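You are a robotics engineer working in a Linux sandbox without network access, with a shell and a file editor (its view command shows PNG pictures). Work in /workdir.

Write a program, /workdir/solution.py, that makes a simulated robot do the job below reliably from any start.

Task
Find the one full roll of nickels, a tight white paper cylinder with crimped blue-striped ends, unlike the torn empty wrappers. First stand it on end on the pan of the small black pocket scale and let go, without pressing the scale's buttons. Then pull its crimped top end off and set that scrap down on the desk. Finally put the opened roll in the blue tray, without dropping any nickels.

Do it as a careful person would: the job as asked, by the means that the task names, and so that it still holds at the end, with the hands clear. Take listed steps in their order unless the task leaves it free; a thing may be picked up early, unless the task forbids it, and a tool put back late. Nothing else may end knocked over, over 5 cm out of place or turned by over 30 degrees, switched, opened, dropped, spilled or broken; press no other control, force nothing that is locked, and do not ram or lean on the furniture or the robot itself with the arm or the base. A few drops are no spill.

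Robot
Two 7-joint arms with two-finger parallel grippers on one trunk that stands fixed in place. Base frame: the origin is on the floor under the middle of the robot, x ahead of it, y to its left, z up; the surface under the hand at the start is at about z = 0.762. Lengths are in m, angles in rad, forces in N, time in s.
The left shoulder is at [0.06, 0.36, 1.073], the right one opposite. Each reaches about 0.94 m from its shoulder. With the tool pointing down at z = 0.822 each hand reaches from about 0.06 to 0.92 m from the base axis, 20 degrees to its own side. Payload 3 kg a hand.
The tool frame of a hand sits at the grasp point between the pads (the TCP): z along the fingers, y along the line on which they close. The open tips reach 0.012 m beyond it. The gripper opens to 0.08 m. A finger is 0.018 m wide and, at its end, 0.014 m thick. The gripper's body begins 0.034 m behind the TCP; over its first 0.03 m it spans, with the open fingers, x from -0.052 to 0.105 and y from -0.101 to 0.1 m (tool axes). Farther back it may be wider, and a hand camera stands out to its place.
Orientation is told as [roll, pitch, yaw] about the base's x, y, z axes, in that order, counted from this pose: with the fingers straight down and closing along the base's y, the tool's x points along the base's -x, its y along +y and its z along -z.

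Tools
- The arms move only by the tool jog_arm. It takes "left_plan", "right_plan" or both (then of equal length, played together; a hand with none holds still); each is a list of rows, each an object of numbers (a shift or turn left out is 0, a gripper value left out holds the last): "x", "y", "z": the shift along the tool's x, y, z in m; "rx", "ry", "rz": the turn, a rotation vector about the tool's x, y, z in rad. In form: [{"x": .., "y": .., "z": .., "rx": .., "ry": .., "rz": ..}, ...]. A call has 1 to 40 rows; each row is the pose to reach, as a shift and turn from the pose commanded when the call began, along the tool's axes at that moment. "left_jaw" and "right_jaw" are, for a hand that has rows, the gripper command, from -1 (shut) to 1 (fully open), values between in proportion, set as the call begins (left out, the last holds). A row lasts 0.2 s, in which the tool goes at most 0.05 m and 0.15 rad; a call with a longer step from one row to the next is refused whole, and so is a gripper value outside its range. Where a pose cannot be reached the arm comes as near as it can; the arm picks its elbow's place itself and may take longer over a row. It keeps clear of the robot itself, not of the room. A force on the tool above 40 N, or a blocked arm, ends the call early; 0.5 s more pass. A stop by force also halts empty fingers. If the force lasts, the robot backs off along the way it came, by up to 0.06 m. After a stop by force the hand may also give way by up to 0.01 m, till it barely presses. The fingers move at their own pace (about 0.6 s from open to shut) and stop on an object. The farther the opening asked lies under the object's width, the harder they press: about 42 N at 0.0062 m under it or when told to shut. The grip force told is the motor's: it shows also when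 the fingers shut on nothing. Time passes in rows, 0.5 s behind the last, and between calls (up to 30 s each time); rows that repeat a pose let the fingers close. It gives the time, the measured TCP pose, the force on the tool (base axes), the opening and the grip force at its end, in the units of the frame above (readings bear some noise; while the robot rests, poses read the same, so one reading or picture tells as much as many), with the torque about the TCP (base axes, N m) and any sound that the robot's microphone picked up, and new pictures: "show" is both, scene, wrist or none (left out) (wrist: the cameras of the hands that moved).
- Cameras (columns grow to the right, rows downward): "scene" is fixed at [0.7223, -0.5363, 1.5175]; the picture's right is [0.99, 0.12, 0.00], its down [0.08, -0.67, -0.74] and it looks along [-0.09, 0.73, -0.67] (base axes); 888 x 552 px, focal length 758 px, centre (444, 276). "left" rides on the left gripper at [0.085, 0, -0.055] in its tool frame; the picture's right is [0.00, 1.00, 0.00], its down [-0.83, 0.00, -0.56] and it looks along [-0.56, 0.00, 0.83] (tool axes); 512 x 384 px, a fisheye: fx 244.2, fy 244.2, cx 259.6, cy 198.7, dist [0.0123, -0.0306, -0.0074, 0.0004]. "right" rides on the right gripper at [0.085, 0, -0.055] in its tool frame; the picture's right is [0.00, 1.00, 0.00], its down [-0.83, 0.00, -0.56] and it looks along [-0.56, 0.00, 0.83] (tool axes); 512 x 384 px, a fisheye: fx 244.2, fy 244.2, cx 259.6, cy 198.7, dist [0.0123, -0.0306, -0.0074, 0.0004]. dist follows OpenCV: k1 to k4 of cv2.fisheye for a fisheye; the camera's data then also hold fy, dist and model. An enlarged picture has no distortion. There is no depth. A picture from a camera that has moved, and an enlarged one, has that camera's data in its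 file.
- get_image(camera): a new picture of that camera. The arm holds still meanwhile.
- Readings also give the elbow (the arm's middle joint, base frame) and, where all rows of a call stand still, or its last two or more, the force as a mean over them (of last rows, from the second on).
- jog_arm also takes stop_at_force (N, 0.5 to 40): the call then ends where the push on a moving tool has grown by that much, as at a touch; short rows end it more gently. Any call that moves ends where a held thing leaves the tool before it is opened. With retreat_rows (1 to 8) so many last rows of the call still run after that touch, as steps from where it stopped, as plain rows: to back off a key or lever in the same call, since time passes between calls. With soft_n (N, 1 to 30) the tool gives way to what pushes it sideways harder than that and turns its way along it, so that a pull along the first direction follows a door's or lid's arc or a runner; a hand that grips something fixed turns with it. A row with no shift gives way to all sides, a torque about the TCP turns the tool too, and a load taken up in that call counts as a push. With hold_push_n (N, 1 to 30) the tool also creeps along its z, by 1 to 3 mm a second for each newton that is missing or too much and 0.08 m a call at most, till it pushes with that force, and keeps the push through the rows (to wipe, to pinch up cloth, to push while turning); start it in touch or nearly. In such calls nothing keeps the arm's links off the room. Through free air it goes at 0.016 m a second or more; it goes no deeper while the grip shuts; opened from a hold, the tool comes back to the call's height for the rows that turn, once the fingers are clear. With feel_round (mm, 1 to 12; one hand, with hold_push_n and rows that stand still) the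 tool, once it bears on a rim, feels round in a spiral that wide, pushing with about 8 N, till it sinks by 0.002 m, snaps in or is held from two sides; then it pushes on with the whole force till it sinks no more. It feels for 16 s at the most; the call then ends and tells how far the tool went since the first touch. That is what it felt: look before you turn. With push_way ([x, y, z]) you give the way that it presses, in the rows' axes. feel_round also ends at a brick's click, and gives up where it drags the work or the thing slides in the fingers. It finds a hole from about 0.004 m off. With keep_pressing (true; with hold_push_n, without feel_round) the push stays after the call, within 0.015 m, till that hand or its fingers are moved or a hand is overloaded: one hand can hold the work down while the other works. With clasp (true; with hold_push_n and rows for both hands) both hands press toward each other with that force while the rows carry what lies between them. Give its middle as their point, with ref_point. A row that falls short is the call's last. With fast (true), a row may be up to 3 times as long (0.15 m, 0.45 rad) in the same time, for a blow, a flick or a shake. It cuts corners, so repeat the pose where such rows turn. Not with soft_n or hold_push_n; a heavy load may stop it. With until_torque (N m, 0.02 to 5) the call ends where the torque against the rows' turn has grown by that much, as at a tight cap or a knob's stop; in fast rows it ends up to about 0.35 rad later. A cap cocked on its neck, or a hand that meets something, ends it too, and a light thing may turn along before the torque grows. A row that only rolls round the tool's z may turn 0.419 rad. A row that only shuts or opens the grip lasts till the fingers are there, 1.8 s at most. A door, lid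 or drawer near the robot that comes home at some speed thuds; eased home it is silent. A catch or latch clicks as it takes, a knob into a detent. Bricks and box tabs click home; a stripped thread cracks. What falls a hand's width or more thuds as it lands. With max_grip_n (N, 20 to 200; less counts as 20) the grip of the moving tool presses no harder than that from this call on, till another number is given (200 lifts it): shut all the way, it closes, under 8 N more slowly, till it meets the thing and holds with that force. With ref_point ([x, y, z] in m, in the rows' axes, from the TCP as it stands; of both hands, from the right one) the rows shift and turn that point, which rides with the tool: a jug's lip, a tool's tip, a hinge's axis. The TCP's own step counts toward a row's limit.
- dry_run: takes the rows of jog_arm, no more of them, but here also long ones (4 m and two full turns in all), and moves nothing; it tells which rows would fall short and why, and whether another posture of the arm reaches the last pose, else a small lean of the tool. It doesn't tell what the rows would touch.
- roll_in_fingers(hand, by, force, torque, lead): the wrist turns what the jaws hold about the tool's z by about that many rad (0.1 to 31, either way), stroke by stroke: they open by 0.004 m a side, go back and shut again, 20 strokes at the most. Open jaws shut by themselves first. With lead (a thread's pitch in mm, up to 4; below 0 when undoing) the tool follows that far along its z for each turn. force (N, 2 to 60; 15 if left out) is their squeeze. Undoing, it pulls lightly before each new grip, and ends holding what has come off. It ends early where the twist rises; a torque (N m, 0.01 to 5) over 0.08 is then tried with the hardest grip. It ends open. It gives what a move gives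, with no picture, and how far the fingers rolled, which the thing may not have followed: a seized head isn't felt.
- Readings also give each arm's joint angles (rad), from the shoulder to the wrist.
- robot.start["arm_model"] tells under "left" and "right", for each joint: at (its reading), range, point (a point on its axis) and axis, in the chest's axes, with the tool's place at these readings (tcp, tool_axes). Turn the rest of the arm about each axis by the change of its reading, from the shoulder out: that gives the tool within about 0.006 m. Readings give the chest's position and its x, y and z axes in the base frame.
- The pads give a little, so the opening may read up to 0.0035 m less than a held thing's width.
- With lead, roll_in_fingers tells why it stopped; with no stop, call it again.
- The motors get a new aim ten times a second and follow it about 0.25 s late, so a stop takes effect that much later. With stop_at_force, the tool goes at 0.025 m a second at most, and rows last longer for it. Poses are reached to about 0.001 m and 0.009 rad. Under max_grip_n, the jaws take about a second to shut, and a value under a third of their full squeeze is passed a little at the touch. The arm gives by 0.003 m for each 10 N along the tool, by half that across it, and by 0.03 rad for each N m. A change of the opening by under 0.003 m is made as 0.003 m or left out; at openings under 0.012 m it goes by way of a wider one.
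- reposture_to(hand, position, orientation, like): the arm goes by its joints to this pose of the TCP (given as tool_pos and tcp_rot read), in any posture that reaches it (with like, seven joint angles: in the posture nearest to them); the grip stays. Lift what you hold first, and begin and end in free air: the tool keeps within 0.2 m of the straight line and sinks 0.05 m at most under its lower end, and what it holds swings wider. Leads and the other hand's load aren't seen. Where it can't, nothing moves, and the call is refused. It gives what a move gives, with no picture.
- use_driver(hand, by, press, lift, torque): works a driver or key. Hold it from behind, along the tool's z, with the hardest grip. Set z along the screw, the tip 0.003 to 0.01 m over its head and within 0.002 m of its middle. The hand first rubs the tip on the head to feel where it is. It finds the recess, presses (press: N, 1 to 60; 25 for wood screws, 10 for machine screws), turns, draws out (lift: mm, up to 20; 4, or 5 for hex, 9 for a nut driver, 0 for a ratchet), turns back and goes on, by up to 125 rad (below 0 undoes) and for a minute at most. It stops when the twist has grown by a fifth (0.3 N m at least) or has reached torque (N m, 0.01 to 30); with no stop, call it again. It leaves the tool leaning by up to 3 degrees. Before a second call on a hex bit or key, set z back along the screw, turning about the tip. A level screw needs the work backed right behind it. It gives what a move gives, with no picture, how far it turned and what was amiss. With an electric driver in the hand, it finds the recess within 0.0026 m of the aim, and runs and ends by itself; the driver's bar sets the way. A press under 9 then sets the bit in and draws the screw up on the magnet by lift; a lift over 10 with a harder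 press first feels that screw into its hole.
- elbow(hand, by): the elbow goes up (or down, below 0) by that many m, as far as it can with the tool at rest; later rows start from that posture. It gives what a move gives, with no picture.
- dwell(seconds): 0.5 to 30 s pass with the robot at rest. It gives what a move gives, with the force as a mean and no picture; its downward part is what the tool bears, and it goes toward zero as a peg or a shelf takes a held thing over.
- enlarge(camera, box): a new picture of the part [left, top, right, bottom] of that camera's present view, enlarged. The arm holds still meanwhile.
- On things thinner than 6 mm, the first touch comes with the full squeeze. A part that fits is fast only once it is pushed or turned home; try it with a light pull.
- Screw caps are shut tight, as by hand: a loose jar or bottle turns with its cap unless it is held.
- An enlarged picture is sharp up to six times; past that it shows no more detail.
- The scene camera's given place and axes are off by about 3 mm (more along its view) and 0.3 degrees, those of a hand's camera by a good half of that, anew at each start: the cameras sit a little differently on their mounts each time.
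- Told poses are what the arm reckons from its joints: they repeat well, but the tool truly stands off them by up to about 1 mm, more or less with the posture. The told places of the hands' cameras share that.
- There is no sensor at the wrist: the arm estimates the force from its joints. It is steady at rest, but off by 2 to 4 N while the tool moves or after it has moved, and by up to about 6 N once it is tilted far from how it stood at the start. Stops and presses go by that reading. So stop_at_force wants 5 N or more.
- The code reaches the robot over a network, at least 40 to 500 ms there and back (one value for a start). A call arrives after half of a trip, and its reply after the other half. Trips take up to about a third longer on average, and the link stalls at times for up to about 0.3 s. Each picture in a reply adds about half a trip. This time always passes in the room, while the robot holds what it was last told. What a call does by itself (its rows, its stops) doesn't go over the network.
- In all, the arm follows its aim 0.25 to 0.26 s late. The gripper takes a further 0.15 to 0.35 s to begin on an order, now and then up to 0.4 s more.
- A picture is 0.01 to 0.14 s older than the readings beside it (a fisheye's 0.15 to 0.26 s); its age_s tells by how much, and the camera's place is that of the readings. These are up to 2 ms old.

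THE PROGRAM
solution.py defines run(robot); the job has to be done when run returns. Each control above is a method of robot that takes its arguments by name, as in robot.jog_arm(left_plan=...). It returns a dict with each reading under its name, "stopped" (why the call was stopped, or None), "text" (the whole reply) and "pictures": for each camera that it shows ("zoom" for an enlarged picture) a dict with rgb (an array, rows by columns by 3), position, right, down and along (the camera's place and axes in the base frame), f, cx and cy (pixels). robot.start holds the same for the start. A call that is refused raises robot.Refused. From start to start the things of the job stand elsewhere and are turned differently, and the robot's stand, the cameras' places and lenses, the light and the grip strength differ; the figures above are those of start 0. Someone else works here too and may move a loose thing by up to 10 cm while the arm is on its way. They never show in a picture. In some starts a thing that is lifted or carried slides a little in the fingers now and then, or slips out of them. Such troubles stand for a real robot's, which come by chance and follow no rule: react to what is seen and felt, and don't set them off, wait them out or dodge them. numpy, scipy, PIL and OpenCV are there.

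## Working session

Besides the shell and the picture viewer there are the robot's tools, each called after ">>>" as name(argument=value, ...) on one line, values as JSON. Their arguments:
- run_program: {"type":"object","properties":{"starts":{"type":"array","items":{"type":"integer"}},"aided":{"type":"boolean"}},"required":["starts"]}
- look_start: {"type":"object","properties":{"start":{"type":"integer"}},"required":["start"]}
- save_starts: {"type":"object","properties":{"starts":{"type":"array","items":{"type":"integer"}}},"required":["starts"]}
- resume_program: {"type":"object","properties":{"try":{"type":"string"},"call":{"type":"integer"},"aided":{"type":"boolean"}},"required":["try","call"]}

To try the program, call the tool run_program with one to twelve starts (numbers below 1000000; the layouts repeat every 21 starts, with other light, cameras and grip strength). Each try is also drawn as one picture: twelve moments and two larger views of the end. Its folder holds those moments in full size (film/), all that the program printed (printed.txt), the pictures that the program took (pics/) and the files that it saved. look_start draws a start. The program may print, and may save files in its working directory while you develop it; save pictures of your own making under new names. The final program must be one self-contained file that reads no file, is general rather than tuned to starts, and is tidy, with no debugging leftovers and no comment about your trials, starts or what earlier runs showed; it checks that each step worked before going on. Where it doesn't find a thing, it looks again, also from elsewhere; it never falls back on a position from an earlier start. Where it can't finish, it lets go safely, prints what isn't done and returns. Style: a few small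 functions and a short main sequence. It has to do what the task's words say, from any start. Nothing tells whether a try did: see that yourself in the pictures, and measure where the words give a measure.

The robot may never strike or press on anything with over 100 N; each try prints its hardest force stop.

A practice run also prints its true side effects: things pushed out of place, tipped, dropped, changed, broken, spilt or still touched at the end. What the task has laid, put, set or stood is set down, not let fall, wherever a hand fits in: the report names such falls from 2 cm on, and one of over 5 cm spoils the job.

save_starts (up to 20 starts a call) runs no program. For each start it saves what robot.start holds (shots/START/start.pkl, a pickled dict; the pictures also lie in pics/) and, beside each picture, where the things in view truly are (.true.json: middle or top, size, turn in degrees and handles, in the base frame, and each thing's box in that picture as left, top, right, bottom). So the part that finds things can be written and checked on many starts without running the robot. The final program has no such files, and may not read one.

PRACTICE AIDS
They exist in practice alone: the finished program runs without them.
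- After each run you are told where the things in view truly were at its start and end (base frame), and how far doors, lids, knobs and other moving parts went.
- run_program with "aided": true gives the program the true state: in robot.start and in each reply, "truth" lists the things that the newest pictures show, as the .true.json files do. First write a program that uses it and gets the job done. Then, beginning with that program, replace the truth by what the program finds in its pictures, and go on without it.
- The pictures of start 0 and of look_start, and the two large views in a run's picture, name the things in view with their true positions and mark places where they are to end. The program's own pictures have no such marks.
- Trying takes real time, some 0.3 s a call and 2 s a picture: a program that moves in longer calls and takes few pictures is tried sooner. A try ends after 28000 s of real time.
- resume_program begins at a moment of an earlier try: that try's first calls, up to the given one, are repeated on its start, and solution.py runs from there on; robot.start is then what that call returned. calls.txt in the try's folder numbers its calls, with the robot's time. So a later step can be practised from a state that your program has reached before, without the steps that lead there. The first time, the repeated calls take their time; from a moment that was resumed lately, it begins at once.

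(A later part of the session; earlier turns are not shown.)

>>> run_program(starts=[740188,576749,293678,498223,484441,203438,161989,800289,400314,776876,688374])

```text
start 740188: the program ran to its end; ended at 112 s after 70 calls; force stops 0; side effects: none; picture: runs/036_start740188/film.png
truly, at the start (base frame, m): nickel roll middle [0.873, -0.107, 0.803], turned -90.0 degrees; scale pan top [0.75, 0.12, 0.78], turned -90.0 degrees; coin tray middle [0.541, -0.167, 0.776], turned 3.0 degrees; focus ring middle [0.788, 0.29, 0.896], turned to 0.0 degrees (shut 0.0, open 180.0); nickel middle [0.65, -0.36, 0.763], turned -80.0 degrees; nickel middle [0.648, -0.301, 0.763], turned -90.0 degrees; scale power button middle [0.678, 0.148, 0.775], slid to -0.0 (shut 0.0, open 0.002); small loupe lens middle [0.713, -0.378, 0.771], turned to -0.0 degrees (shut 0.0, open -170.0); nickel middle [0.65, -0.427, 0.763], turned -100.0 degrees; folding loupe middle [0.72, -0.369, 0.771], turned -90.0 degrees; nickel middle [0.65, -0.237, 0.763], turned -10.0 degrees; large loupe lens middle [0.734, -0.337, 0.771], turned to -145.0 degrees (shut 0.0, open -170.0); nickel middle [0.649, -0.45, 0.763], turned -75.0 degrees; scale tare button middle [0.678, 0.092, 0.775], slid to -0.0 (shut 0.0, open 0.002); coin microscope middle [0.8, 0.29, 0.896], turned -90.0 degrees; nickel middle [0.649, -0.213, 0.763], turned -5.0 degrees
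truly, at the end (base frame, m): nickel roll middle [0.539, -0.161, 0.807], turned -17.0 degrees; scale pan top [0.75, 0.12, 0.78], turned -90.0 degrees; coin tray middle [0.541, -0.167, 0.776], turned 3.0 degrees; nickel middle [0.649, -0.213, 0.763], turned -5.0 degrees; nickel middle [0.648, -0.186, 0.763], turned -12.0 degrees; nickel middle [0.65, -0.237, 0.763], turned -10.0 degrees; nickel middle [0.646, -0.16, 0.763], turned -20.0 degrees; nickel middle [0.644, -0.136, 0.763], turned -15.0 degrees; nickel middle [0.648, -0.301, 0.763], turned -90.0 degrees; nickel middle [0.65, -0.36, 0.763], turned -80.0 degrees; scale tare button middle [0.678, 0.092, 0.775], slid to -0.0 (shut 0.0, open 0.002); large loupe lens middle [0.734, -0.337, 0.771], turned to -145.0 degrees (shut 0.0, open -170.0); folding loupe middle [0.72, -0.369, 0.771], turned -90.0 degrees; small loupe lens middle [0.713, -0.378, 0.771], turned to -0.0 degrees (shut 0.0, open -170.0); nickel middle [0.65, -0.427, 0.763], turned -100.0 degrees; scale power button middle [0.678, 0.148, 0.775], slid to -0.0 (shut 0.0, open 0.002)
truly, parts that move: focus ring turns from 0 (shut) to 180 (open) degrees: 0 at the start, 0 to 0 on the way, 0 at the end; scale power button slides from 0 (shut) to 2 (open) mm: -0 at the start, -0 to -0 on the way, -0 at the end; small loupe lens turns from 0 (shut) to -170 (open) degrees: -0 at the start, -0 to -0 on the way, -0 at the end; large loupe lens turns from 0 (shut) to -170 (open) degrees: -145 at the start, -145 to -145 on the way, -145 at the end; scale tare button slides from 0 (shut) to 2 (open) mm: -0 at the start, -0 to -0 on the way, -0 at the end; coin case lid turns from 0 (shut) to 105 (open) degrees: -0 at the start, -0 to -0 on the way, -0 at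 the end; scale pan slides from 0 (shut) to 3 (open) mm: 0 at the start, 0 to 2.9 on the way, 0 at the end; microscope power button slides from 0 (shut) to 2 (open) mm: -0 at the start, -0 to -0 on the way, -0 at the end
Done.

start 576749: the program ran to its end; ended at 96 s after 70 calls; force stops 0; side effects: none; picture: runs/036_start576749/film.png
truly, at the start (base frame, m): nickel roll middle [0.873, -0.057, 0.803], turned -90.0 degrees; scale pan top [0.75, 0.17, 0.78], turned -90.0 degrees; coin tray middle [0.554, -0.141, 0.776], turned -3.0 degrees; nickel middle [0.648, -0.251, 0.763], turned -90.0 degrees; nickel middle [0.65, -0.31, 0.763], turned -80.0 degrees; nickel middle [0.651, -0.187, 0.763], turned -10.0 degrees; nickel middle [0.649, -0.163, 0.763], turned -5.0 degrees; small loupe lens middle [0.713, -0.328, 0.771], turned to -0.0 degrees (shut 0.0, open -170.0); nickel middle [0.65, -0.377, 0.763], turned -100.0 degrees; folding loupe middle [0.72, -0.319, 0.771], turned -90.0 degrees; large loupe lens middle [0.734, -0.287, 0.771], turned to -145.0 degrees (shut 0.0, open -170.0); nickel middle [0.648, -0.136, 0.763], turned -12.0 degrees; focus ring middle [0.788, 0.34, 0.896], turned to 0.0 degrees (shut 0.0, open 180.0); nickel middle [0.649, -0.4, 0.763], turned -75.0 degrees; nickel middle [0.646, -0.11, 0.763], turned -20.0 degrees; nickel middle [0.649, -0.423, 0.763], turned -85.0 degrees
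truly, at the end (base frame, m): nickel roll middle [0.551, -0.131, 0.807], turned -25.0 degrees; scale pan top [0.75, 0.17, 0.78], turned -90.0 degrees; coin tray middle [0.554, -0.141, 0.776], turned -3.0 degrees; nickel middle [0.651, -0.187, 0.763], turned -10.0 degrees; nickel middle [0.649, -0.163, 0.763], turned -5.0 degrees; nickel middle [0.648, -0.136, 0.763], turned -12.0 degrees; nickel middle [0.648, -0.251, 0.763], turned -90.0 degrees; nickel middle [0.646, -0.11, 0.763], turned -20.0 degrees; nickel middle [0.644, -0.086, 0.763], turned -15.0 degrees; nickel middle [0.65, -0.31, 0.763], turned -80.0 degrees; large loupe lens middle [0.734, -0.287, 0.771], turned to -145.0 degrees (shut 0.0, open -170.0); folding loupe middle [0.72, -0.319, 0.771], turned -90.0 degrees; small loupe lens middle [0.713, -0.328, 0.771], turned to -0.0 degrees (shut 0.0, open -170.0); scale tare button middle [0.678, 0.142, 0.775], slid to -0.0 (shut 0.0, open 0.002); crimped wrapper end middle [0.5, 0.204, 0.767], turned -26.0 degrees; scale power button middle [0.678, 0.198, 0.775], slid to -0.0 (shut 0.0, open 0.002)
truly, parts that move: small loupe lens turns from 0 (shut) to -170 (open) degrees: -0 at the start, -0 to -0 on the way, -0 at the end; large loupe lens turns from 0 (shut) to -170 (open) degrees: -145 at the start, -145 to -145 on the way, -145 at the end; focus ring turns from 0 (shut) to 180 (open) degrees: 0 at the start, 0 to 0 on the way, 0 at the end; coin case lid turns from 0 (shut) to 105 (open) degrees: -0 at the start, -0 to -0 on the way, -0 at the end; scale power button slides from 0 (shut) to 2 (open) mm: -0 at the start, -0 to -0 on the way, -0 at the end; scale pan slides from 0 (shut) to 3 (open) mm: 0 at the start, 0 to 2.7 on the way, 0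 at the end; scale tare button slides from 0 (shut) to 2 (open) mm: -0 at the start, -0 to -0 on the way, -0 at the end; microscope power button slides from 0 (shut) to 2 (open) mm: -0 at the start, -0 to -0 on the way, -0 at the end
Done.

start 293678: the program ran to its end; ended at 111 s after 71 calls; force stops 0; side effects: none; picture: runs/036_start293678/film.png
truly, at the start (base frame, m): nickel roll middle [0.873, -0.056, 0.803], turned -90.0 degrees; scale pan top [0.75, 0.17, 0.78], turned -90.0 degrees; coin tray middle [0.548, -0.049, 0.776], turned -16.0 degrees; scale power button middle [0.678, 0.198, 0.775], slid to -0.0 (shut 0.0, open 0.002); scale tare button middle [0.678, 0.142, 0.775], slid to -0.0 (shut 0.0, open 0.002); nickel middle [0.648, -0.251, 0.763], turned -90.0 degrees; nickel middle [0.651, -0.187, 0.763], turned -10.0 degrees; nickel middle [0.651, -0.31, 0.763], turned -80.0 degrees; nickel middle [0.649, -0.162, 0.763], turned -5.0 degrees; nickel middle [0.648, -0.136, 0.763], turned -12.0 degrees; focus ring middle [0.788, 0.34, 0.896], turned to 0.0 degrees (shut 0.0, open 180.0); nickel middle [0.646, -0.11, 0.763], turned -20.0 degrees; pocket scale middle [0.73, 0.17, 0.767], turned -90.0 degrees; nickel middle [0.65, -0.377, 0.763], turned -100.0 degrees; scale pan middle [0.75, 0.17, 0.779], slid to 0.0 (shut 0.0, open 0.003); nickel middle [0.644, -0.086, 0.763], turned -15.0 degrees
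truly, at the end (base frame, m): nickel roll middle [0.546, -0.044, 0.807], turned -23.0 degrees; scale pan top [0.75, 0.17, 0.78], turned -90.0 degrees; coin tray middle [0.548, -0.049, 0.776], turned -16.0 degrees; nickel middle [0.644, -0.086, 0.763], turned -15.0 degrees; nickel middle [0.646, -0.11, 0.763], turned -20.0 degrees; nickel middle [0.648, -0.136, 0.763], turned -12.0 degrees; nickel middle [0.649, -0.162, 0.763], turned -5.0 degrees; nickel middle [0.651, -0.187, 0.763], turned -10.0 degrees; crimped wrapper end middle [0.501, 0.2, 0.767], turned -24.0 degrees; nickel middle [0.648, -0.251, 0.763], turned -90.0 degrees; scale tare button middle [0.678, 0.142, 0.775], slid to -0.0 (shut 0.0, open 0.002); scale power button middle [0.678, 0.198, 0.775], slid to -0.0 (shut 0.0, open 0.002); nickel middle [0.651, -0.31, 0.763], turned -80.0 degrees; pocket scale middle [0.73, 0.17, 0.767], turned -90.0 degrees; scale pan middle [0.75, 0.17, 0.779], slid to 0.0 (shut 0.0, open 0.003); large loupe lens middle [0.734, -0.287, 0.771], turned to -145.0 degrees (shut 0.0, open -170.0)
truly, parts that move: scale power button slides from 0 (shut) to 2 (open) mm: -0 at the start, -0 to -0 on the way, -0 at the end; scale tare button slides from 0 (shut) to 2 (open) mm: -0 at the start, -0 to -0 on the way, -0 at the end; focus ring turns from 0 (shut) to 180 (open) degrees: 0 at the start, 0 to 0 on the way, 0 at the end; scale pan slides from 0 (shut) to 3 (open) mm: 0 at the start, 0 to 3 on the way, 0 at the end; coin case lid turns from 0 (shut) to 105 (open) degrees: -0 at the start, -0 to -0 on the way, -0 at the end; microscope power button slides from 0 (shut) to 2 (open) mm: -0 at the start, -0 to -0 on the way, -0 at the end; large loupe lens turns from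 0 (shut) to -170 (open) degrees: -145 at the start, -145 to -145 on the way, -145 at the end
Done.

start 498223: the program ran to its end; ended at 104 s after 70 calls; force stops 0; side effects: none; picture: runs/036_start498223/film.png
truly, at the start (base frame, m): nickel roll middle [0.873, -0.006, 0.803], turned -90.0 degrees; scale pan top [0.75, 0.22, 0.78], turned -90.0 degrees; coin tray middle [0.54, -0.063, 0.776], turned 87.0 degrees; focus ring middle [0.788, 0.39, 0.896], turned to 0.0 degrees (shut 0.0, open 180.0); scale power button middle [0.678, 0.248, 0.775], slid to -0.0 (shut 0.0, open 0.002); scale tare button middle [0.678, 0.192, 0.775], slid to -0.0 (shut 0.0, open 0.002); coin microscope middle [0.8, 0.39, 0.896], turned -90.0 degrees; scale pan middle [0.75, 0.22, 0.779], slid to 0.0 (shut 0.0, open 0.003); nickel middle [0.651, -0.26, 0.763], turned -80.0 degrees; nickel middle [0.648, -0.201, 0.763], turned -90.0 degrees; pocket scale middle [0.73, 0.22, 0.767], turned -90.0 degrees; microscope power button middle [0.742, 0.335, 0.777], slid to -0.0 (shut 0.0, open 0.002); nickel middle [0.65, -0.327, 0.763], turned -100.0 degrees; nickel middle [0.649, -0.35, 0.763], turned -75.0 degrees; small loupe lens middle [0.713, -0.278, 0.771], turned to -0.0 degrees (shut 0.0, open -170.0); nickel middle [0.651, -0.137, 0.763], turned -10.0 degrees
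truly, at the end (base frame, m): nickel roll middle [0.533, -0.056, 0.806], turned -26.0 degrees; scale pan top [0.75, 0.22, 0.78], turned -90.0 degrees; coin tray middle [0.54, -0.063, 0.776], turned 87.0 degrees; nickel middle [0.649, -0.112, 0.763], turned -5.0 degrees; nickel middle [0.648, -0.086, 0.763], turned -12.0 degrees; nickel middle [0.651, -0.137, 0.763], turned -10.0 degrees; nickel middle [0.646, -0.06, 0.763], turned -20.0 degrees; nickel middle [0.644, -0.036, 0.763], turned -15.0 degrees; nickel middle [0.648, -0.201, 0.763], turned -90.0 degrees; crimped wrapper end middle [0.5, 0.204, 0.767], turned -26.0 degrees; nickel middle [0.651, -0.26, 0.763], turned -80.0 degrees; scale tare button middle [0.678, 0.192, 0.775], slid to -0.0 (shut 0.0, open 0.002); large loupe lens middle [0.734, -0.237, 0.771], turned to -145.0 degrees (shut 0.0, open -170.0); folding loupe middle [0.72, -0.269, 0.771], turned -90.0 degrees; small loupe lens middle [0.713, -0.278, 0.771], turned to -0.0 degrees (shut 0.0, open -170.0); nickel middle [0.65, -0.327, 0.763], turned -100.0 degrees
truly, parts that move: focus ring turns from 0 (shut) to 180 (open) degrees: 0 at the start, 0 to 0 on the way, 0 at the end; scale power button slides from 0 (shut) to 2 (open) mm: -0 at the start, -0 to -0 on the way, -0 at the end; scale tare button slides from 0 (shut) to 2 (open) mm: -0 at the start, -0 to -0 on the way, -0 at the end; scale pan slides from 0 (shut) to 3 (open) mm: 0 at the start, 0 to 3 on the way, 0 at the end; microscope power button slides from 0 (shut) to 2 (open) mm: -0 at the start, -0 to -0 on the way, -0 at the end; small loupe lens turns from 0 (shut) to -170 (open) degrees: -0 at the start, -0 to -0 on the way, -0 at the end; coin case lid turns from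 0 (shut) to 105 (open) degrees: -0 at the start, -0 to -0 on the way, -0 at the end; large loupe lens turns from 0 (shut) to -170 (open) degrees: -145 at the start, -145 to -145 on the way, -145 at the end
Done.

start 484441: the program ran to its end; ended at 98 s after 70 calls; force stops 0; side effects: none; picture: runs/036_start484441/film.png
truly, at the start (base frame, m): nickel roll middle [0.873, -0.007, 0.803], turned -90.0 degrees; scale pan top [0.75, 0.22, 0.78], turned -90.0 degrees; coin tray middle [0.556, 0.014, 0.776], turned -172.0 degrees; nickel middle [0.65, -0.26, 0.763], turned -80.0 degrees; nickel middle [0.65, -0.327, 0.763], turned -100.0 degrees; nickel middle [0.648, -0.201, 0.763], turned -90.0 degrees; small loupe lens middle [0.713, -0.278, 0.771], turned to -0.0 degrees (shut 0.0, open -170.0); nickel middle [0.649, -0.35, 0.763], turned -75.0 degrees; folding loupe middle [0.72, -0.269, 0.771], turned -90.0 degrees; focus ring middle [0.788, 0.39, 0.896], turned to 0.0 degrees (shut 0.0, open 180.0); nickel middle [0.649, -0.373, 0.763], turned -85.0 degrees; scale power button middle [0.678, 0.248, 0.775], slid to -0.0 (shut 0.0, open 0.002); large loupe lens middle [0.734, -0.237, 0.771], turned to -145.0 degrees (shut 0.0, open -170.0); nickel middle [0.651, -0.137, 0.763], turned -10.0 degrees; scale tare button middle [0.678, 0.192, 0.775], slid to -0.0 (shut 0.0, open 0.002); nickel middle [0.653, -0.428, 0.763], turned -90.0 degrees
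truly, at the end (base frame, m): nickel roll middle [0.554, 0.02, 0.807], turned -26.0 degrees; scale pan top [0.75, 0.22, 0.78], turned -90.0 degrees; coin tray middle [0.556, 0.014, 0.776], turned -172.0 degrees; nickel middle [0.644, -0.036, 0.763], turned -15.0 degrees; nickel middle [0.646, -0.06, 0.763], turned -20.0 degrees; nickel middle [0.648, -0.086, 0.763], turned -12.0 degrees; nickel middle [0.649, -0.113, 0.763], turned -5.0 degrees; nickel middle [0.651, -0.137, 0.763], turned -10.0 degrees; crimped wrapper end middle [0.5, 0.201, 0.767], turned -26.0 degrees; scale tare button middle [0.678, 0.192, 0.775], slid to -0.0 (shut 0.0, open 0.002); scale power button middle [0.678, 0.248, 0.775], slid to -0.0 (shut 0.0, open 0.002); nickel middle [0.648, -0.201, 0.763], turned -90.0 degrees; pocket scale middle [0.73, 0.22, 0.767], turned -90.0 degrees; scale pan middle [0.75, 0.22, 0.779], slid to 0.0 (shut 0.0, open 0.003); nickel middle [0.65, -0.26, 0.763], turned -80.0 degrees; large loupe lens middle [0.734, -0.237, 0.771], turned to -145.0 degrees (shut 0.0, open -170.0)
truly, parts that move: small loupe lens turns from 0 (shut) to -170 (open) degrees: -0 at the start, -0 to -0 on the way, -0 at the end; focus ring turns from 0 (shut) to 180 (open) degrees: 0 at the start, 0 to 0 on the way, 0 at the end; scale power button slides from 0 (shut) to 2 (open) mm: -0 at the start, -0 to -0 on the way, -0 at the end; large loupe lens turns from 0 (shut) to -170 (open) degrees: -145 at the start, -145 to -145 on the way, -145 at the end; scale tare button slides from 0 (shut) to 2 (open) mm: -0 at the start, -0 to -0 on the way, -0 at the end; coin case lid turns from 0 (shut) to 105 (open) degrees: -0 at the start, -0 to -0 on the way, -0 at the end; scale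 pan slides from 0 (shut) to 3 (open) mm: 0 at the start, 0 to 2.8 on the way, 0 at the end; microscope power button slides from 0 (shut) to 2 (open) mm: -0 at the start, -0 to -0 on the way, -0 at the end
Done.

start 203438: the program ran to its end; ended at 116 s after 70 calls; force stops 0; side effects: none; picture: runs/036_start203438/film.png
truly, at the start (base frame, m): nickel roll middle [0.873, -0.057, 0.803], turned -90.0 degrees; scale pan top [0.75, 0.17, 0.78], turned -90.0 degrees; coin tray middle [0.551, -0.02, 0.776], turned -93.0 degrees; focus ring middle [0.788, 0.34, 0.896], turned to 0.0 degrees (shut 0.0, open 180.0); coin microscope middle [0.8, 0.34, 0.896], turned -90.0 degrees; scale power button middle [0.678, 0.198, 0.775], slid to -0.0 (shut 0.0, open 0.002); microscope power button middle [0.742, 0.285, 0.777], slid to -0.0 (shut 0.0, open 0.002); scale tare button middle [0.678, 0.142, 0.775], slid to -0.0 (shut 0.0, open 0.002); scale pan middle [0.75, 0.17, 0.779], slid to 0.0 (shut 0.0, open 0.003); pocket scale middle [0.73, 0.17, 0.767], turned -90.0 degrees; nickel middle [0.651, -0.187, 0.763], turned -10.0 degrees; nickel middle [0.649, -0.163, 0.763], turned -5.0 degrees; nickel middle [0.648, -0.251, 0.763], turned -90.0 degrees; nickel middle [0.602, 0.469, 0.773], turned -70.0 degrees; nickel middle [0.648, -0.136, 0.763], turned -12.0 degrees; coin case lid middle [0.569, 0.485, 0.785], turned to -0.0 degrees (shut 0.0, open 105.0)
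truly, at the end (base frame, m): nickel roll middle [0.546, -0.013, 0.807], turned -24.0 degrees; scale pan top [0.75, 0.17, 0.78], turned -90.0 degrees; coin tray middle [0.551, -0.02, 0.776], turned -93.0 degrees; nickel middle [0.644, -0.086, 0.763], turned -15.0 degrees; nickel middle [0.646, -0.11, 0.763], turned -20.0 degrees; nickel middle [0.648, -0.136, 0.763], turned -12.0 degrees; nickel middle [0.649, -0.163, 0.763], turned -5.0 degrees; nickel middle [0.651, -0.187, 0.763], turned -10.0 degrees; crimped wrapper end middle [0.5, 0.205, 0.767], turned -24.0 degrees; scale tare button middle [0.678, 0.142, 0.775], slid to -0.0 (shut 0.0, open 0.002); scale power button middle [0.678, 0.198, 0.775], slid to -0.0 (shut 0.0, open 0.002); nickel middle [0.648, -0.251, 0.763], turned -90.0 degrees; pocket scale middle [0.73, 0.17, 0.767], turned -90.0 degrees; scale pan middle [0.75, 0.17, 0.779], slid to 0.0 (shut 0.0, open 0.003); nickel middle [0.65, -0.31, 0.763], turned -80.0 degrees; microscope power button middle [0.742, 0.285, 0.777], slid to -0.0 (shut 0.0, open 0.002)
truly, parts that move: focus ring turns from 0 (shut) to 180 (open) degrees: 0 at the start, 0 to 0 on the way, 0 at the end; scale power button slides from 0 (shut) to 2 (open) mm: -0 at the start, -0 to -0 on the way, -0 at the end; microscope power button slides from 0 (shut) to 2 (open) mm: -0 at the start, -0 to -0 on the way, -0 at the end; scale tare button slides from 0 (shut) to 2 (open) mm: -0 at the start, -0 to -0 on the way, -0 at the end; scale pan slides from 0 (shut) to 3 (open) mm: 0 at the start, 0 to 2.9 on the way, 0 at the end; coin case lid turns from 0 (shut) to 105 (open) degrees: -0 at the start, -0 to -0 on the way, -0 at the end; large loupe lens turns from 0 (shut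) to -170 (open) degrees: -145 at the start, -145 to -145 on the way, -145 at the end
Done.

start 161989: the program ran to its end; ended at 92 s after 70 calls; force stops 0; side effects: none; picture: runs/036_start161989/film.png
truly, at the start (base frame, m): nickel roll middle [0.873, -0.057, 0.803], turned -90.0 degrees; scale pan top [0.75, 0.17, 0.78], turned -90.0 degrees; coin tray middle [0.547, -0.036, 0.776], turned -70.0 degrees; scale power button middle [0.678, 0.198, 0.775], slid to -0.0 (shut 0.0, open 0.002); scale tare button middle [0.678, 0.142, 0.775], slid to -0.0 (shut 0.0, open 0.002); focus ring middle [0.788, 0.34, 0.896], turned to 0.0 degrees (shut 0.0, open 180.0); pocket scale middle [0.73, 0.17, 0.767], turned -90.0 degrees; scale pan middle [0.75, 0.17, 0.779], slid to 0.0 (shut 0.0, open 0.003); microscope power button middle [0.742, 0.285, 0.777], slid to -0.0 (shut 0.0, open 0.002); coin microscope middle [0.8, 0.34, 0.896], turned -90.0 degrees; nickel middle [0.648, -0.251, 0.763], turned -90.0 degrees; nickel middle [0.65, -0.31, 0.763], turned -80.0 degrees; coin case lid middle [0.569, 0.485, 0.785], turned to -0.0 degrees (shut 0.0, open 105.0); nickel middle [0.602, 0.469, 0.773], turned -70.0 degrees; nickel middle [0.651, -0.187, 0.763], turned -10.0 degrees; nickel middle [0.65, -0.377, 0.763], turned -100.0 degrees
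truly, at the end (base frame, m): nickel roll middle [0.544, -0.033, 0.807], turned -20.0 degrees; scale pan top [0.75, 0.17, 0.78], turned -90.0 degrees; coin tray middle [0.547, -0.036, 0.776], turned -70.0 degrees; nickel middle [0.644, -0.086, 0.763], turned -15.0 degrees; nickel middle [0.646, -0.11, 0.763], turned -20.0 degrees; nickel middle [0.648, -0.136, 0.763], turned -12.0 degrees; nickel middle [0.649, -0.163, 0.763], turned -5.0 degrees; nickel middle [0.651, -0.187, 0.763], turned -10.0 degrees; crimped wrapper end middle [0.498, 0.201, 0.767], turned -18.0 degrees; scale tare button middle [0.678, 0.142, 0.775], slid to -0.0 (shut 0.0, open 0.002); nickel middle [0.648, -0.251, 0.763], turned -90.0 degrees; scale power button middle [0.678, 0.198, 0.775], slid to -0.0 (shut 0.0, open 0.002); pocket scale middle [0.73, 0.17, 0.767], turned -90.0 degrees; scale pan middle [0.75, 0.17, 0.779], slid to 0.0 (shut 0.0, open 0.003); large loupe lens middle [0.734, -0.287, 0.771], turned to -145.0 degrees (shut 0.0, open -170.0); folding loupe middle [0.72, -0.319, 0.771], turned -90.0 degrees
truly, parts that move: scale power button slides from 0 (shut) to 2 (open) mm: -0 at the start, -0 to -0 on the way, -0 at the end; scale tare button slides from 0 (shut) to 2 (open) mm: -0 at the start, -0 to -0 on the way, -0 at the end; focus ring turns from 0 (shut) to 180 (open) degrees: 0 at the start, 0 to 0 on the way, 0 at the end; scale pan slides from 0 (shut) to 3 (open) mm: 0 at the start, 0 to 2.8 on the way, 0 at the end; microscope power button slides from 0 (shut) to 2 (open) mm: -0 at the start, -0 to -0 on the way, -0 at the end; coin case lid turns from 0 (shut) to 105 (open) degrees: -0 at the start, -0 to -0 on the way, -0 at the end; large loupe lens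 turns from 0 (shut) to -170 (open) degrees: -145 at the start, -145 to -145 on the way, -145 at the end
Done.

start 800289: the program ran to its end; ended at 107 s after 70 calls; force stops 0; side effects: none; picture: runs/036_start800289/film.png
truly, at the start (base frame, m): nickel roll middle [0.873, -0.057, 0.803], turned -90.0 degrees; scale pan top [0.75, 0.17, 0.78], turned -90.0 degrees; coin tray middle [0.55, -0.023, 0.776], turned -88.0 degrees; focus ring middle [0.788, 0.34, 0.896], turned to 0.0 degrees (shut 0.0, open 180.0); coin microscope middle [0.8, 0.34, 0.896], turned -90.0 degrees; nickel middle [0.648, -0.251, 0.763], turned -90.0 degrees; scale power button middle [0.678, 0.198, 0.775], slid to -0.0 (shut 0.0, open 0.002); nickel middle [0.651, -0.187, 0.763], turned -10.0 degrees; nickel middle [0.65, -0.31, 0.763], turned -80.0 degrees; large loupe lens middle [0.734, -0.287, 0.771], turned to -145.0 degrees (shut 0.0, open -170.0); microscope power button middle [0.742, 0.285, 0.777], slid to -0.0 (shut 0.0, open 0.002); folding loupe middle [0.72, -0.319, 0.771], turned -90.0 degrees; nickel middle [0.649, -0.163, 0.763], turned -5.0 degrees; small loupe lens middle [0.713, -0.328, 0.771], turned to -0.0 degrees (shut 0.0, open -170.0); nickel middle [0.648, -0.136, 0.763], turned -12.0 degrees; scale tare button middle [0.678, 0.142, 0.775], slid to -0.0 (shut 0.0, open 0.002)
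truly, at the end (base frame, m): nickel roll middle [0.545, -0.015, 0.807], turned -24.0 degrees; scale pan top [0.75, 0.17, 0.78], turned -90.0 degrees; coin tray middle [0.55, -0.023, 0.776], turned -88.0 degrees; nickel middle [0.644, -0.086, 0.763], turned -15.0 degrees; nickel middle [0.646, -0.11, 0.763], turned -20.0 degrees; nickel middle [0.648, -0.136, 0.763], turned -12.0 degrees; nickel middle [0.649, -0.163, 0.763], turned -5.0 degrees; nickel middle [0.651, -0.187, 0.763], turned -10.0 degrees; crimped wrapper end middle [0.499, 0.205, 0.767], turned -24.0 degrees; scale tare button middle [0.678, 0.142, 0.775], slid to -0.0 (shut 0.0, open 0.002); scale power button middle [0.678, 0.198, 0.775], slid to -0.0 (shut 0.0, open 0.002); nickel middle [0.648, -0.251, 0.763], turned -90.0 degrees; pocket scale middle [0.73, 0.17, 0.767], turned -90.0 degrees; scale pan middle [0.75, 0.17, 0.779], slid to 0.0 (shut 0.0, open 0.003); nickel middle [0.65, -0.31, 0.763], turned -80.0 degrees; microscope power button middle [0.742, 0.285, 0.777], slid to -0.0 (shut 0.0, open 0.002)
truly, parts that move: focus ring turns from 0 (shut) to 180 (open) degrees: 0 at the start, 0 to 0 on the way, 0 at the end; scale power button slides from 0 (shut) to 2 (open) mm: -0 at the start, -0 to -0 on the way, -0 at the end; large loupe lens turns from 0 (shut) to -170 (open) degrees: -145 at the start, -145 to -145 on the way, -145 at the end; microscope power button slides from 0 (shut) to 2 (open) mm: -0 at the start, -0 to -0 on the way, -0 at the end; small loupe lens turns from 0 (shut) to -170 (open) degrees: -0 at the start, -0 to -0 on the way, -0 at the end; scale tare button slides from 0 (shut) to 2 (open) mm: -0 at the start, -0 to -0 on the way, -0 at the end; coin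 case lid turns from 0 (shut) to 105 (open) degrees: -0 at the start, -0 to -0 on the way, -0 at the end; scale pan slides from 0 (shut) to 3 (open) mm: 0 at the start, 0 to 2.7 on the way, 0 at the end
Done.

start 400314: the program ran to its end; ended at 103 s after 70 calls; force stops 0; side effects: none; picture: runs/036_start400314/film.png
truly, at the start (base frame, m): nickel roll middle [0.873, -0.057, 0.803], turned -90.0 degrees; scale pan top [0.75, 0.17, 0.78], turned -90.0 degrees; coin tray middle [0.548, -0.111, 0.776], turned 49.0 degrees; focus ring middle [0.788, 0.34, 0.896], turned to 0.0 degrees (shut 0.0, open 180.0); scale power button middle [0.678, 0.198, 0.775], slid to -0.0 (shut 0.0, open 0.002); coin microscope middle [0.8, 0.34, 0.896], turned -90.0 degrees; scale tare button middle [0.678, 0.142, 0.775], slid to -0.0 (shut 0.0, open 0.002); scale pan middle [0.75, 0.17, 0.779], slid to 0.0 (shut 0.0, open 0.003); pocket scale middle [0.73, 0.17, 0.767], turned -90.0 degrees; microscope power button middle [0.742, 0.285, 0.777], slid to -0.0 (shut 0.0, open 0.002); nickel middle [0.648, -0.251, 0.763], turned -90.0 degrees; crimped wrapper end middle [0.875, -0.058, 0.836], turned -90.0 degrees; nickel middle [0.65, -0.31, 0.763], turned -80.0 degrees; nickel middle [0.651, -0.187, 0.763], turned -10.0 degrees; torn coin wrapper middle [0.95, 0.127, 0.779], turned -90.0 degrees; nickel middle [0.602, 0.469, 0.773], turned -70.0 degrees
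truly, at the end (base frame, m): nickel roll middle [0.548, -0.102, 0.807], turned -21.0 degrees; scale pan top [0.75, 0.17, 0.78], turned -90.0 degrees; coin tray middle [0.548, -0.111, 0.776], turned 49.0 degrees; nickel middle [0.649, -0.163, 0.763], turned -5.0 degrees; nickel middle [0.648, -0.136, 0.763], turned -12.0 degrees; nickel middle [0.651, -0.187, 0.763], turned -10.0 degrees; nickel middle [0.646, -0.11, 0.763], turned -20.0 degrees; nickel middle [0.644, -0.086, 0.763], turned -15.0 degrees; nickel middle [0.648, -0.251, 0.763], turned -90.0 degrees; scale tare button middle [0.678, 0.142, 0.775], slid to -0.0 (shut 0.0, open 0.002); crimped wrapper end middle [0.5, 0.204, 0.767], turned -22.0 degrees; large loupe lens middle [0.734, -0.287, 0.771], turned to -145.0 degrees (shut 0.0, open -170.0); folding loupe middle [0.72, -0.319, 0.771], turned -90.0 degrees; small loupe lens middle [0.713, -0.328, 0.771], turned to -0.0 degrees (shut 0.0, open -170.0); scale power button middle [0.678, 0.198, 0.775], slid to -0.0 (shut 0.0, open 0.002); pocket scale middle [0.73, 0.17, 0.767], turned -90.0 degrees
truly, parts that move: focus ring turns from 0 (shut) to 180 (open) degrees: 0 at the start, 0 to 0 on the way, 0 at the end; scale power button slides from 0 (shut) to 2 (open) mm: -0 at the start, -0 to -0 on the way, -0 at the end; scale tare button slides from 0 (shut) to 2 (open) mm: -0 at the start, -0 to -0 on the way, -0 at the end; scale pan slides from 0 (shut) to 3 (open) mm: 0 at the start, 0 to 2.6 on the way, 0 at the end; microscope power button slides from 0 (shut) to 2 (open) mm: -0 at the start, -0 to -0 on the way, -0 at the end; coin case lid turns from 0 (shut) to 105 (open) degrees: -0 at the start, -0 to -0 on the way, -0 at the end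; large loupe lens turns from 0 (shut) to -170 (open) degrees: -145 at the start, -145 to -145 on the way, -145 at the end; small loupe lens turns from 0 (shut) to -170 (open) degrees: -0 at the start, -0 to -0 on the way, -0 at the end
Done.

start 776876: the program ran to its end; ended at 97 s after 70 calls; force stops 0; side effects: none; picture: runs/036_start776876/film.png
truly, at the start (base frame, m): nickel roll middle [0.873, -0.057, 0.803], turned -90.0 degrees; scale pan top [0.75, 0.17, 0.78], turned -90.0 degrees; coin tray middle [0.531, -0.128, 0.776], turned 83.0 degrees; focus ring middle [0.788, 0.34, 0.896], turned to 0.0 degrees (shut 0.0, open 180.0); scale power button middle [0.678, 0.198, 0.775], slid to -0.0 (shut 0.0, open 0.002); coin microscope middle [0.8, 0.34, 0.896], turned -90.0 degrees; scale tare button middle [0.678, 0.142, 0.775], slid to -0.0 (shut 0.0, open 0.002); microscope power button middle [0.742, 0.285, 0.777], slid to -0.0 (shut 0.0, open 0.002); nickel middle [0.65, -0.31, 0.763], turned -80.0 degrees; scale pan middle [0.75, 0.17, 0.779], slid to 0.0 (shut 0.0, open 0.003); pocket scale middle [0.73, 0.17, 0.767], turned -90.0 degrees; nickel middle [0.648, -0.251, 0.763], turned -90.0 degrees; nickel middle [0.65, -0.377, 0.763], turned -100.0 degrees; small loupe lens middle [0.713, -0.328, 0.771], turned to -0.0 degrees (shut 0.0, open -170.0); nickel middle [0.649, -0.4, 0.763], turned -75.0 degrees; folding loupe middle [0.72, -0.319, 0.771], turned -90.0 degrees
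truly, at the end (base frame, m): nickel roll middle [0.53, -0.124, 0.806], turned -21.0 degrees; scale pan top [0.75, 0.17, 0.78], turned -90.0 degrees; coin tray middle [0.531, -0.128, 0.776], turned 83.0 degrees; nickel middle [0.649, -0.163, 0.763], turned -5.0 degrees; nickel middle [0.651, -0.187, 0.763], turned -10.0 degrees; nickel middle [0.648, -0.136, 0.763], turned -12.0 degrees; nickel middle [0.646, -0.11, 0.763], turned -20.0 degrees; nickel middle [0.644, -0.086, 0.763], turned -15.0 degrees; nickel middle [0.648, -0.251, 0.763], turned -90.0 degrees; nickel middle [0.65, -0.31, 0.763], turned -80.0 degrees; large loupe lens middle [0.734, -0.287, 0.771], turned to -145.0 degrees (shut 0.0, open -170.0); scale tare button middle [0.678, 0.142, 0.775], slid to -0.0 (shut 0.0, open 0.002); crimped wrapper end middle [0.5, 0.203, 0.767], turned -21.0 degrees; folding loupe middle [0.72, -0.319, 0.771], turned -90.0 degrees; small loupe lens middle [0.713, -0.328, 0.771], turned to -0.0 degrees (shut 0.0, open -170.0); nickel middle [0.65, -0.377, 0.763], turned -100.0 degrees
truly, parts that move: focus ring turns from 0 (shut) to 180 (open) degrees: 0 at the start, 0 to 0 on the way, 0 at the end; scale power button slides from 0 (shut) to 2 (open) mm: -0 at the start, -0 to -0 on the way, -0 at the end; scale tare button slides from 0 (shut) to 2 (open) mm: -0 at the start, -0 to -0 on the way, -0 at the end; microscope power button slides from 0 (shut) to 2 (open) mm: -0 at the start, -0 to -0 on the way, -0 at the end; scale pan slides from 0 (shut) to 3 (open) mm: 0 at the start, 0 to 3 on the way, 0 at the end; small loupe lens turns from 0 (shut) to -170 (open) degrees: -0 at the start, -0 to -0 on the way, -0 at the end; coin case lid turns from 0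 (shut) to 105 (open) degrees: -0 at the start, -0 to -0 on the way, -0 at the end; large loupe lens turns from 0 (shut) to -170 (open) degrees: -145 at the start, -145 to -145 on the way, -145 at the end
Done.

start 688374: the program ran to its end; ended at 109 s after 70 calls; force stops 0; side effects: none; picture: runs/036_start688374/film.png
truly, at the start (base frame, m): nickel roll middle [0.873, -0.057, 0.803], turned -90.0 degrees; scale pan top [0.75, 0.17, 0.78], turned -90.0 degrees; coin tray middle [0.553, -0.07, 0.776], turned 4.0 degrees; nickel middle [0.648, -0.251, 0.763], turned -90.0 degrees; nickel middle [0.65, -0.31, 0.763], turned -80.0 degrees; nickel middle [0.651, -0.187, 0.763], turned -10.0 degrees; nickel middle [0.65, -0.377, 0.763], turned -100.0 degrees; nickel middle [0.649, -0.163, 0.763], turned -5.0 degrees; small loupe lens middle [0.713, -0.328, 0.771], turned to -0.0 degrees (shut 0.0, open -170.0); focus ring middle [0.788, 0.34, 0.896], turned to 0.0 degrees (shut 0.0, open 180.0); folding loupe middle [0.72, -0.319, 0.771], turned -90.0 degrees; large loupe lens middle [0.734, -0.287, 0.771], turned to -145.0 degrees (shut 0.0, open -170.0); nickel middle [0.649, -0.4, 0.763], turned -75.0 degrees; nickel middle [0.648, -0.136, 0.763], turned -12.0 degrees; nickel middle [0.649, -0.423, 0.763], turned -85.0 degrees; nickel middle [0.646, -0.11, 0.763], turned -20.0 degrees
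truly, at the end (base frame, m): nickel roll middle [0.551, -0.063, 0.807], turned -21.0 degrees; scale pan top [0.75, 0.17, 0.78], turned -90.0 degrees; coin tray middle [0.553, -0.07, 0.776], turned 4.0 degrees; nickel middle [0.646, -0.11, 0.763], turned -20.0 degrees; nickel middle [0.644, -0.086, 0.763], turned -15.0 degrees; nickel middle [0.648, -0.136, 0.763], turned -12.0 degrees; nickel middle [0.649, -0.163, 0.763], turned -5.0 degrees; nickel middle [0.651, -0.187, 0.763], turned -10.0 degrees; nickel middle [0.648, -0.251, 0.763], turned -90.0 degrees; scale tare button middle [0.678, 0.142, 0.775], slid to -0.0 (shut 0.0, open 0.002); crimped wrapper end middle [0.501, 0.204, 0.767], turned -20.0 degrees; scale power button middle [0.678, 0.198, 0.775], slid to -0.0 (shut 0.0, open 0.002); nickel middle [0.65, -0.31, 0.763], turned -80.0 degrees; pocket scale middle [0.73, 0.17, 0.767], turned -90.0 degrees; large loupe lens middle [0.734, -0.287, 0.771], turned to -145.0 degrees (shut 0.0, open -170.0); scale pan middle [0.75, 0.17, 0.779], slid to 0.0 (shut 0.0, open 0.003)
truly, parts that move: small loupe lens turns from 0 (shut) to -170 (open) degrees: -0 at the start, -0 to -0 on the way, -0 at the end; focus ring turns from 0 (shut) to 180 (open) degrees: 0 at the start, 0 to 0 on the way, 0 at the end; large loupe lens turns from 0 (shut) to -170 (open) degrees: -145 at the start, -145 to -145 on the way, -145 at the end; coin case lid turns from 0 (shut) to 105 (open) degrees: -0 at the start, -0 to -0 on the way, -0 at the end; scale power button slides from 0 (shut) to 2 (open) mm: -0 at the start, -0 to -0 on the way, -0 at the end; scale pan slides from 0 (shut) to 3 (open) mm: 0 at the start, 0 to 2.7 on the way, 0 at the end; scale tare button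 slides from 0 (shut) to 2 (open) mm: -0 at the start, -0 to -0 on the way, -0 at the end; microscope power button slides from 0 (shut) to 2 (open) mm: -0 at the start, -0 to -0 on the way, -0 at the end
Done.
```

```bash
cd /workdir && cmp solution.py dev/main.py && echo same && python3 dev/final.py 036; ls; cat dev/final.py
```

```text
same
036_start161989 Done. False
036_start203438 Done. False
036_start293678 Done. False
036_start400314 Done. False
036_start484441 Done. False
036_start498223 Done. False
036_start576749 Done. False
036_start688374 Done. False
036_start740188 Done. False
036_start776876 Done. False
036_start800289 Done. False
dev
pics
runs
shots
solution.py
start0
# per try: roll on the pan (hand withdrawn), scrap on the desk, opened roll in the tray
import sys,glob,cv2,json,numpy as np
sys.path.insert(0,'/workdir/dev')
cols=[]
for d in sorted(f for a in sys.argv[1:] for f in glob.glob(f'/workdir/runs/{a}*')):
    Z=sorted(glob.glob(d+'/pics/*zoom.png'));F=sorted(glob.glob(d+'/pics/*.png'))
    def pos(f):return np.array(json.load(open(f[:-4]+'.json'))['position'])
    R=[f for f in F if f.endswith('right.png') and pos(f)[1]>0 and pos(f)[0]>0.55]
    onpan=F[F.index(R[1])-1]
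    def crop(f,a,b,c,e,size):
        im=cv2.imread(f)[::-1,::-1];h,w=im.shape[:2]
        return cv2.resize(im[int(a*h):int(b*h),int(c*w):int(e*w)],size,interpolation=cv2.INTER_AREA).copy()
    L=[f for f in F if f.endswith('left.png') and abs(pos(f)[1]-0.33)<0.04 and pos(f)[2]<0.95]
    L=L or Z[-1:]
    a=crop(onpan,0.05,1,.15,.85,(140,190));b=crop(L[0],.62,.92,.37,.62,(140,126));c=crop(Z[-1],.05,.92,.3,.7,(140,304))
    cv2.putText(a,d.split('start')[-1],(3,14),0,0.5,(0,255,255),1);cols.append(np.vstack([a,b,c]))
    print(d.split('/')[-1],open(d+'/printed.txt').read().strip(), 'thud' in open(d+'/calls.txt').read())
cv2.imwrite('/tmp/s.png',np.hstack(cols))
```

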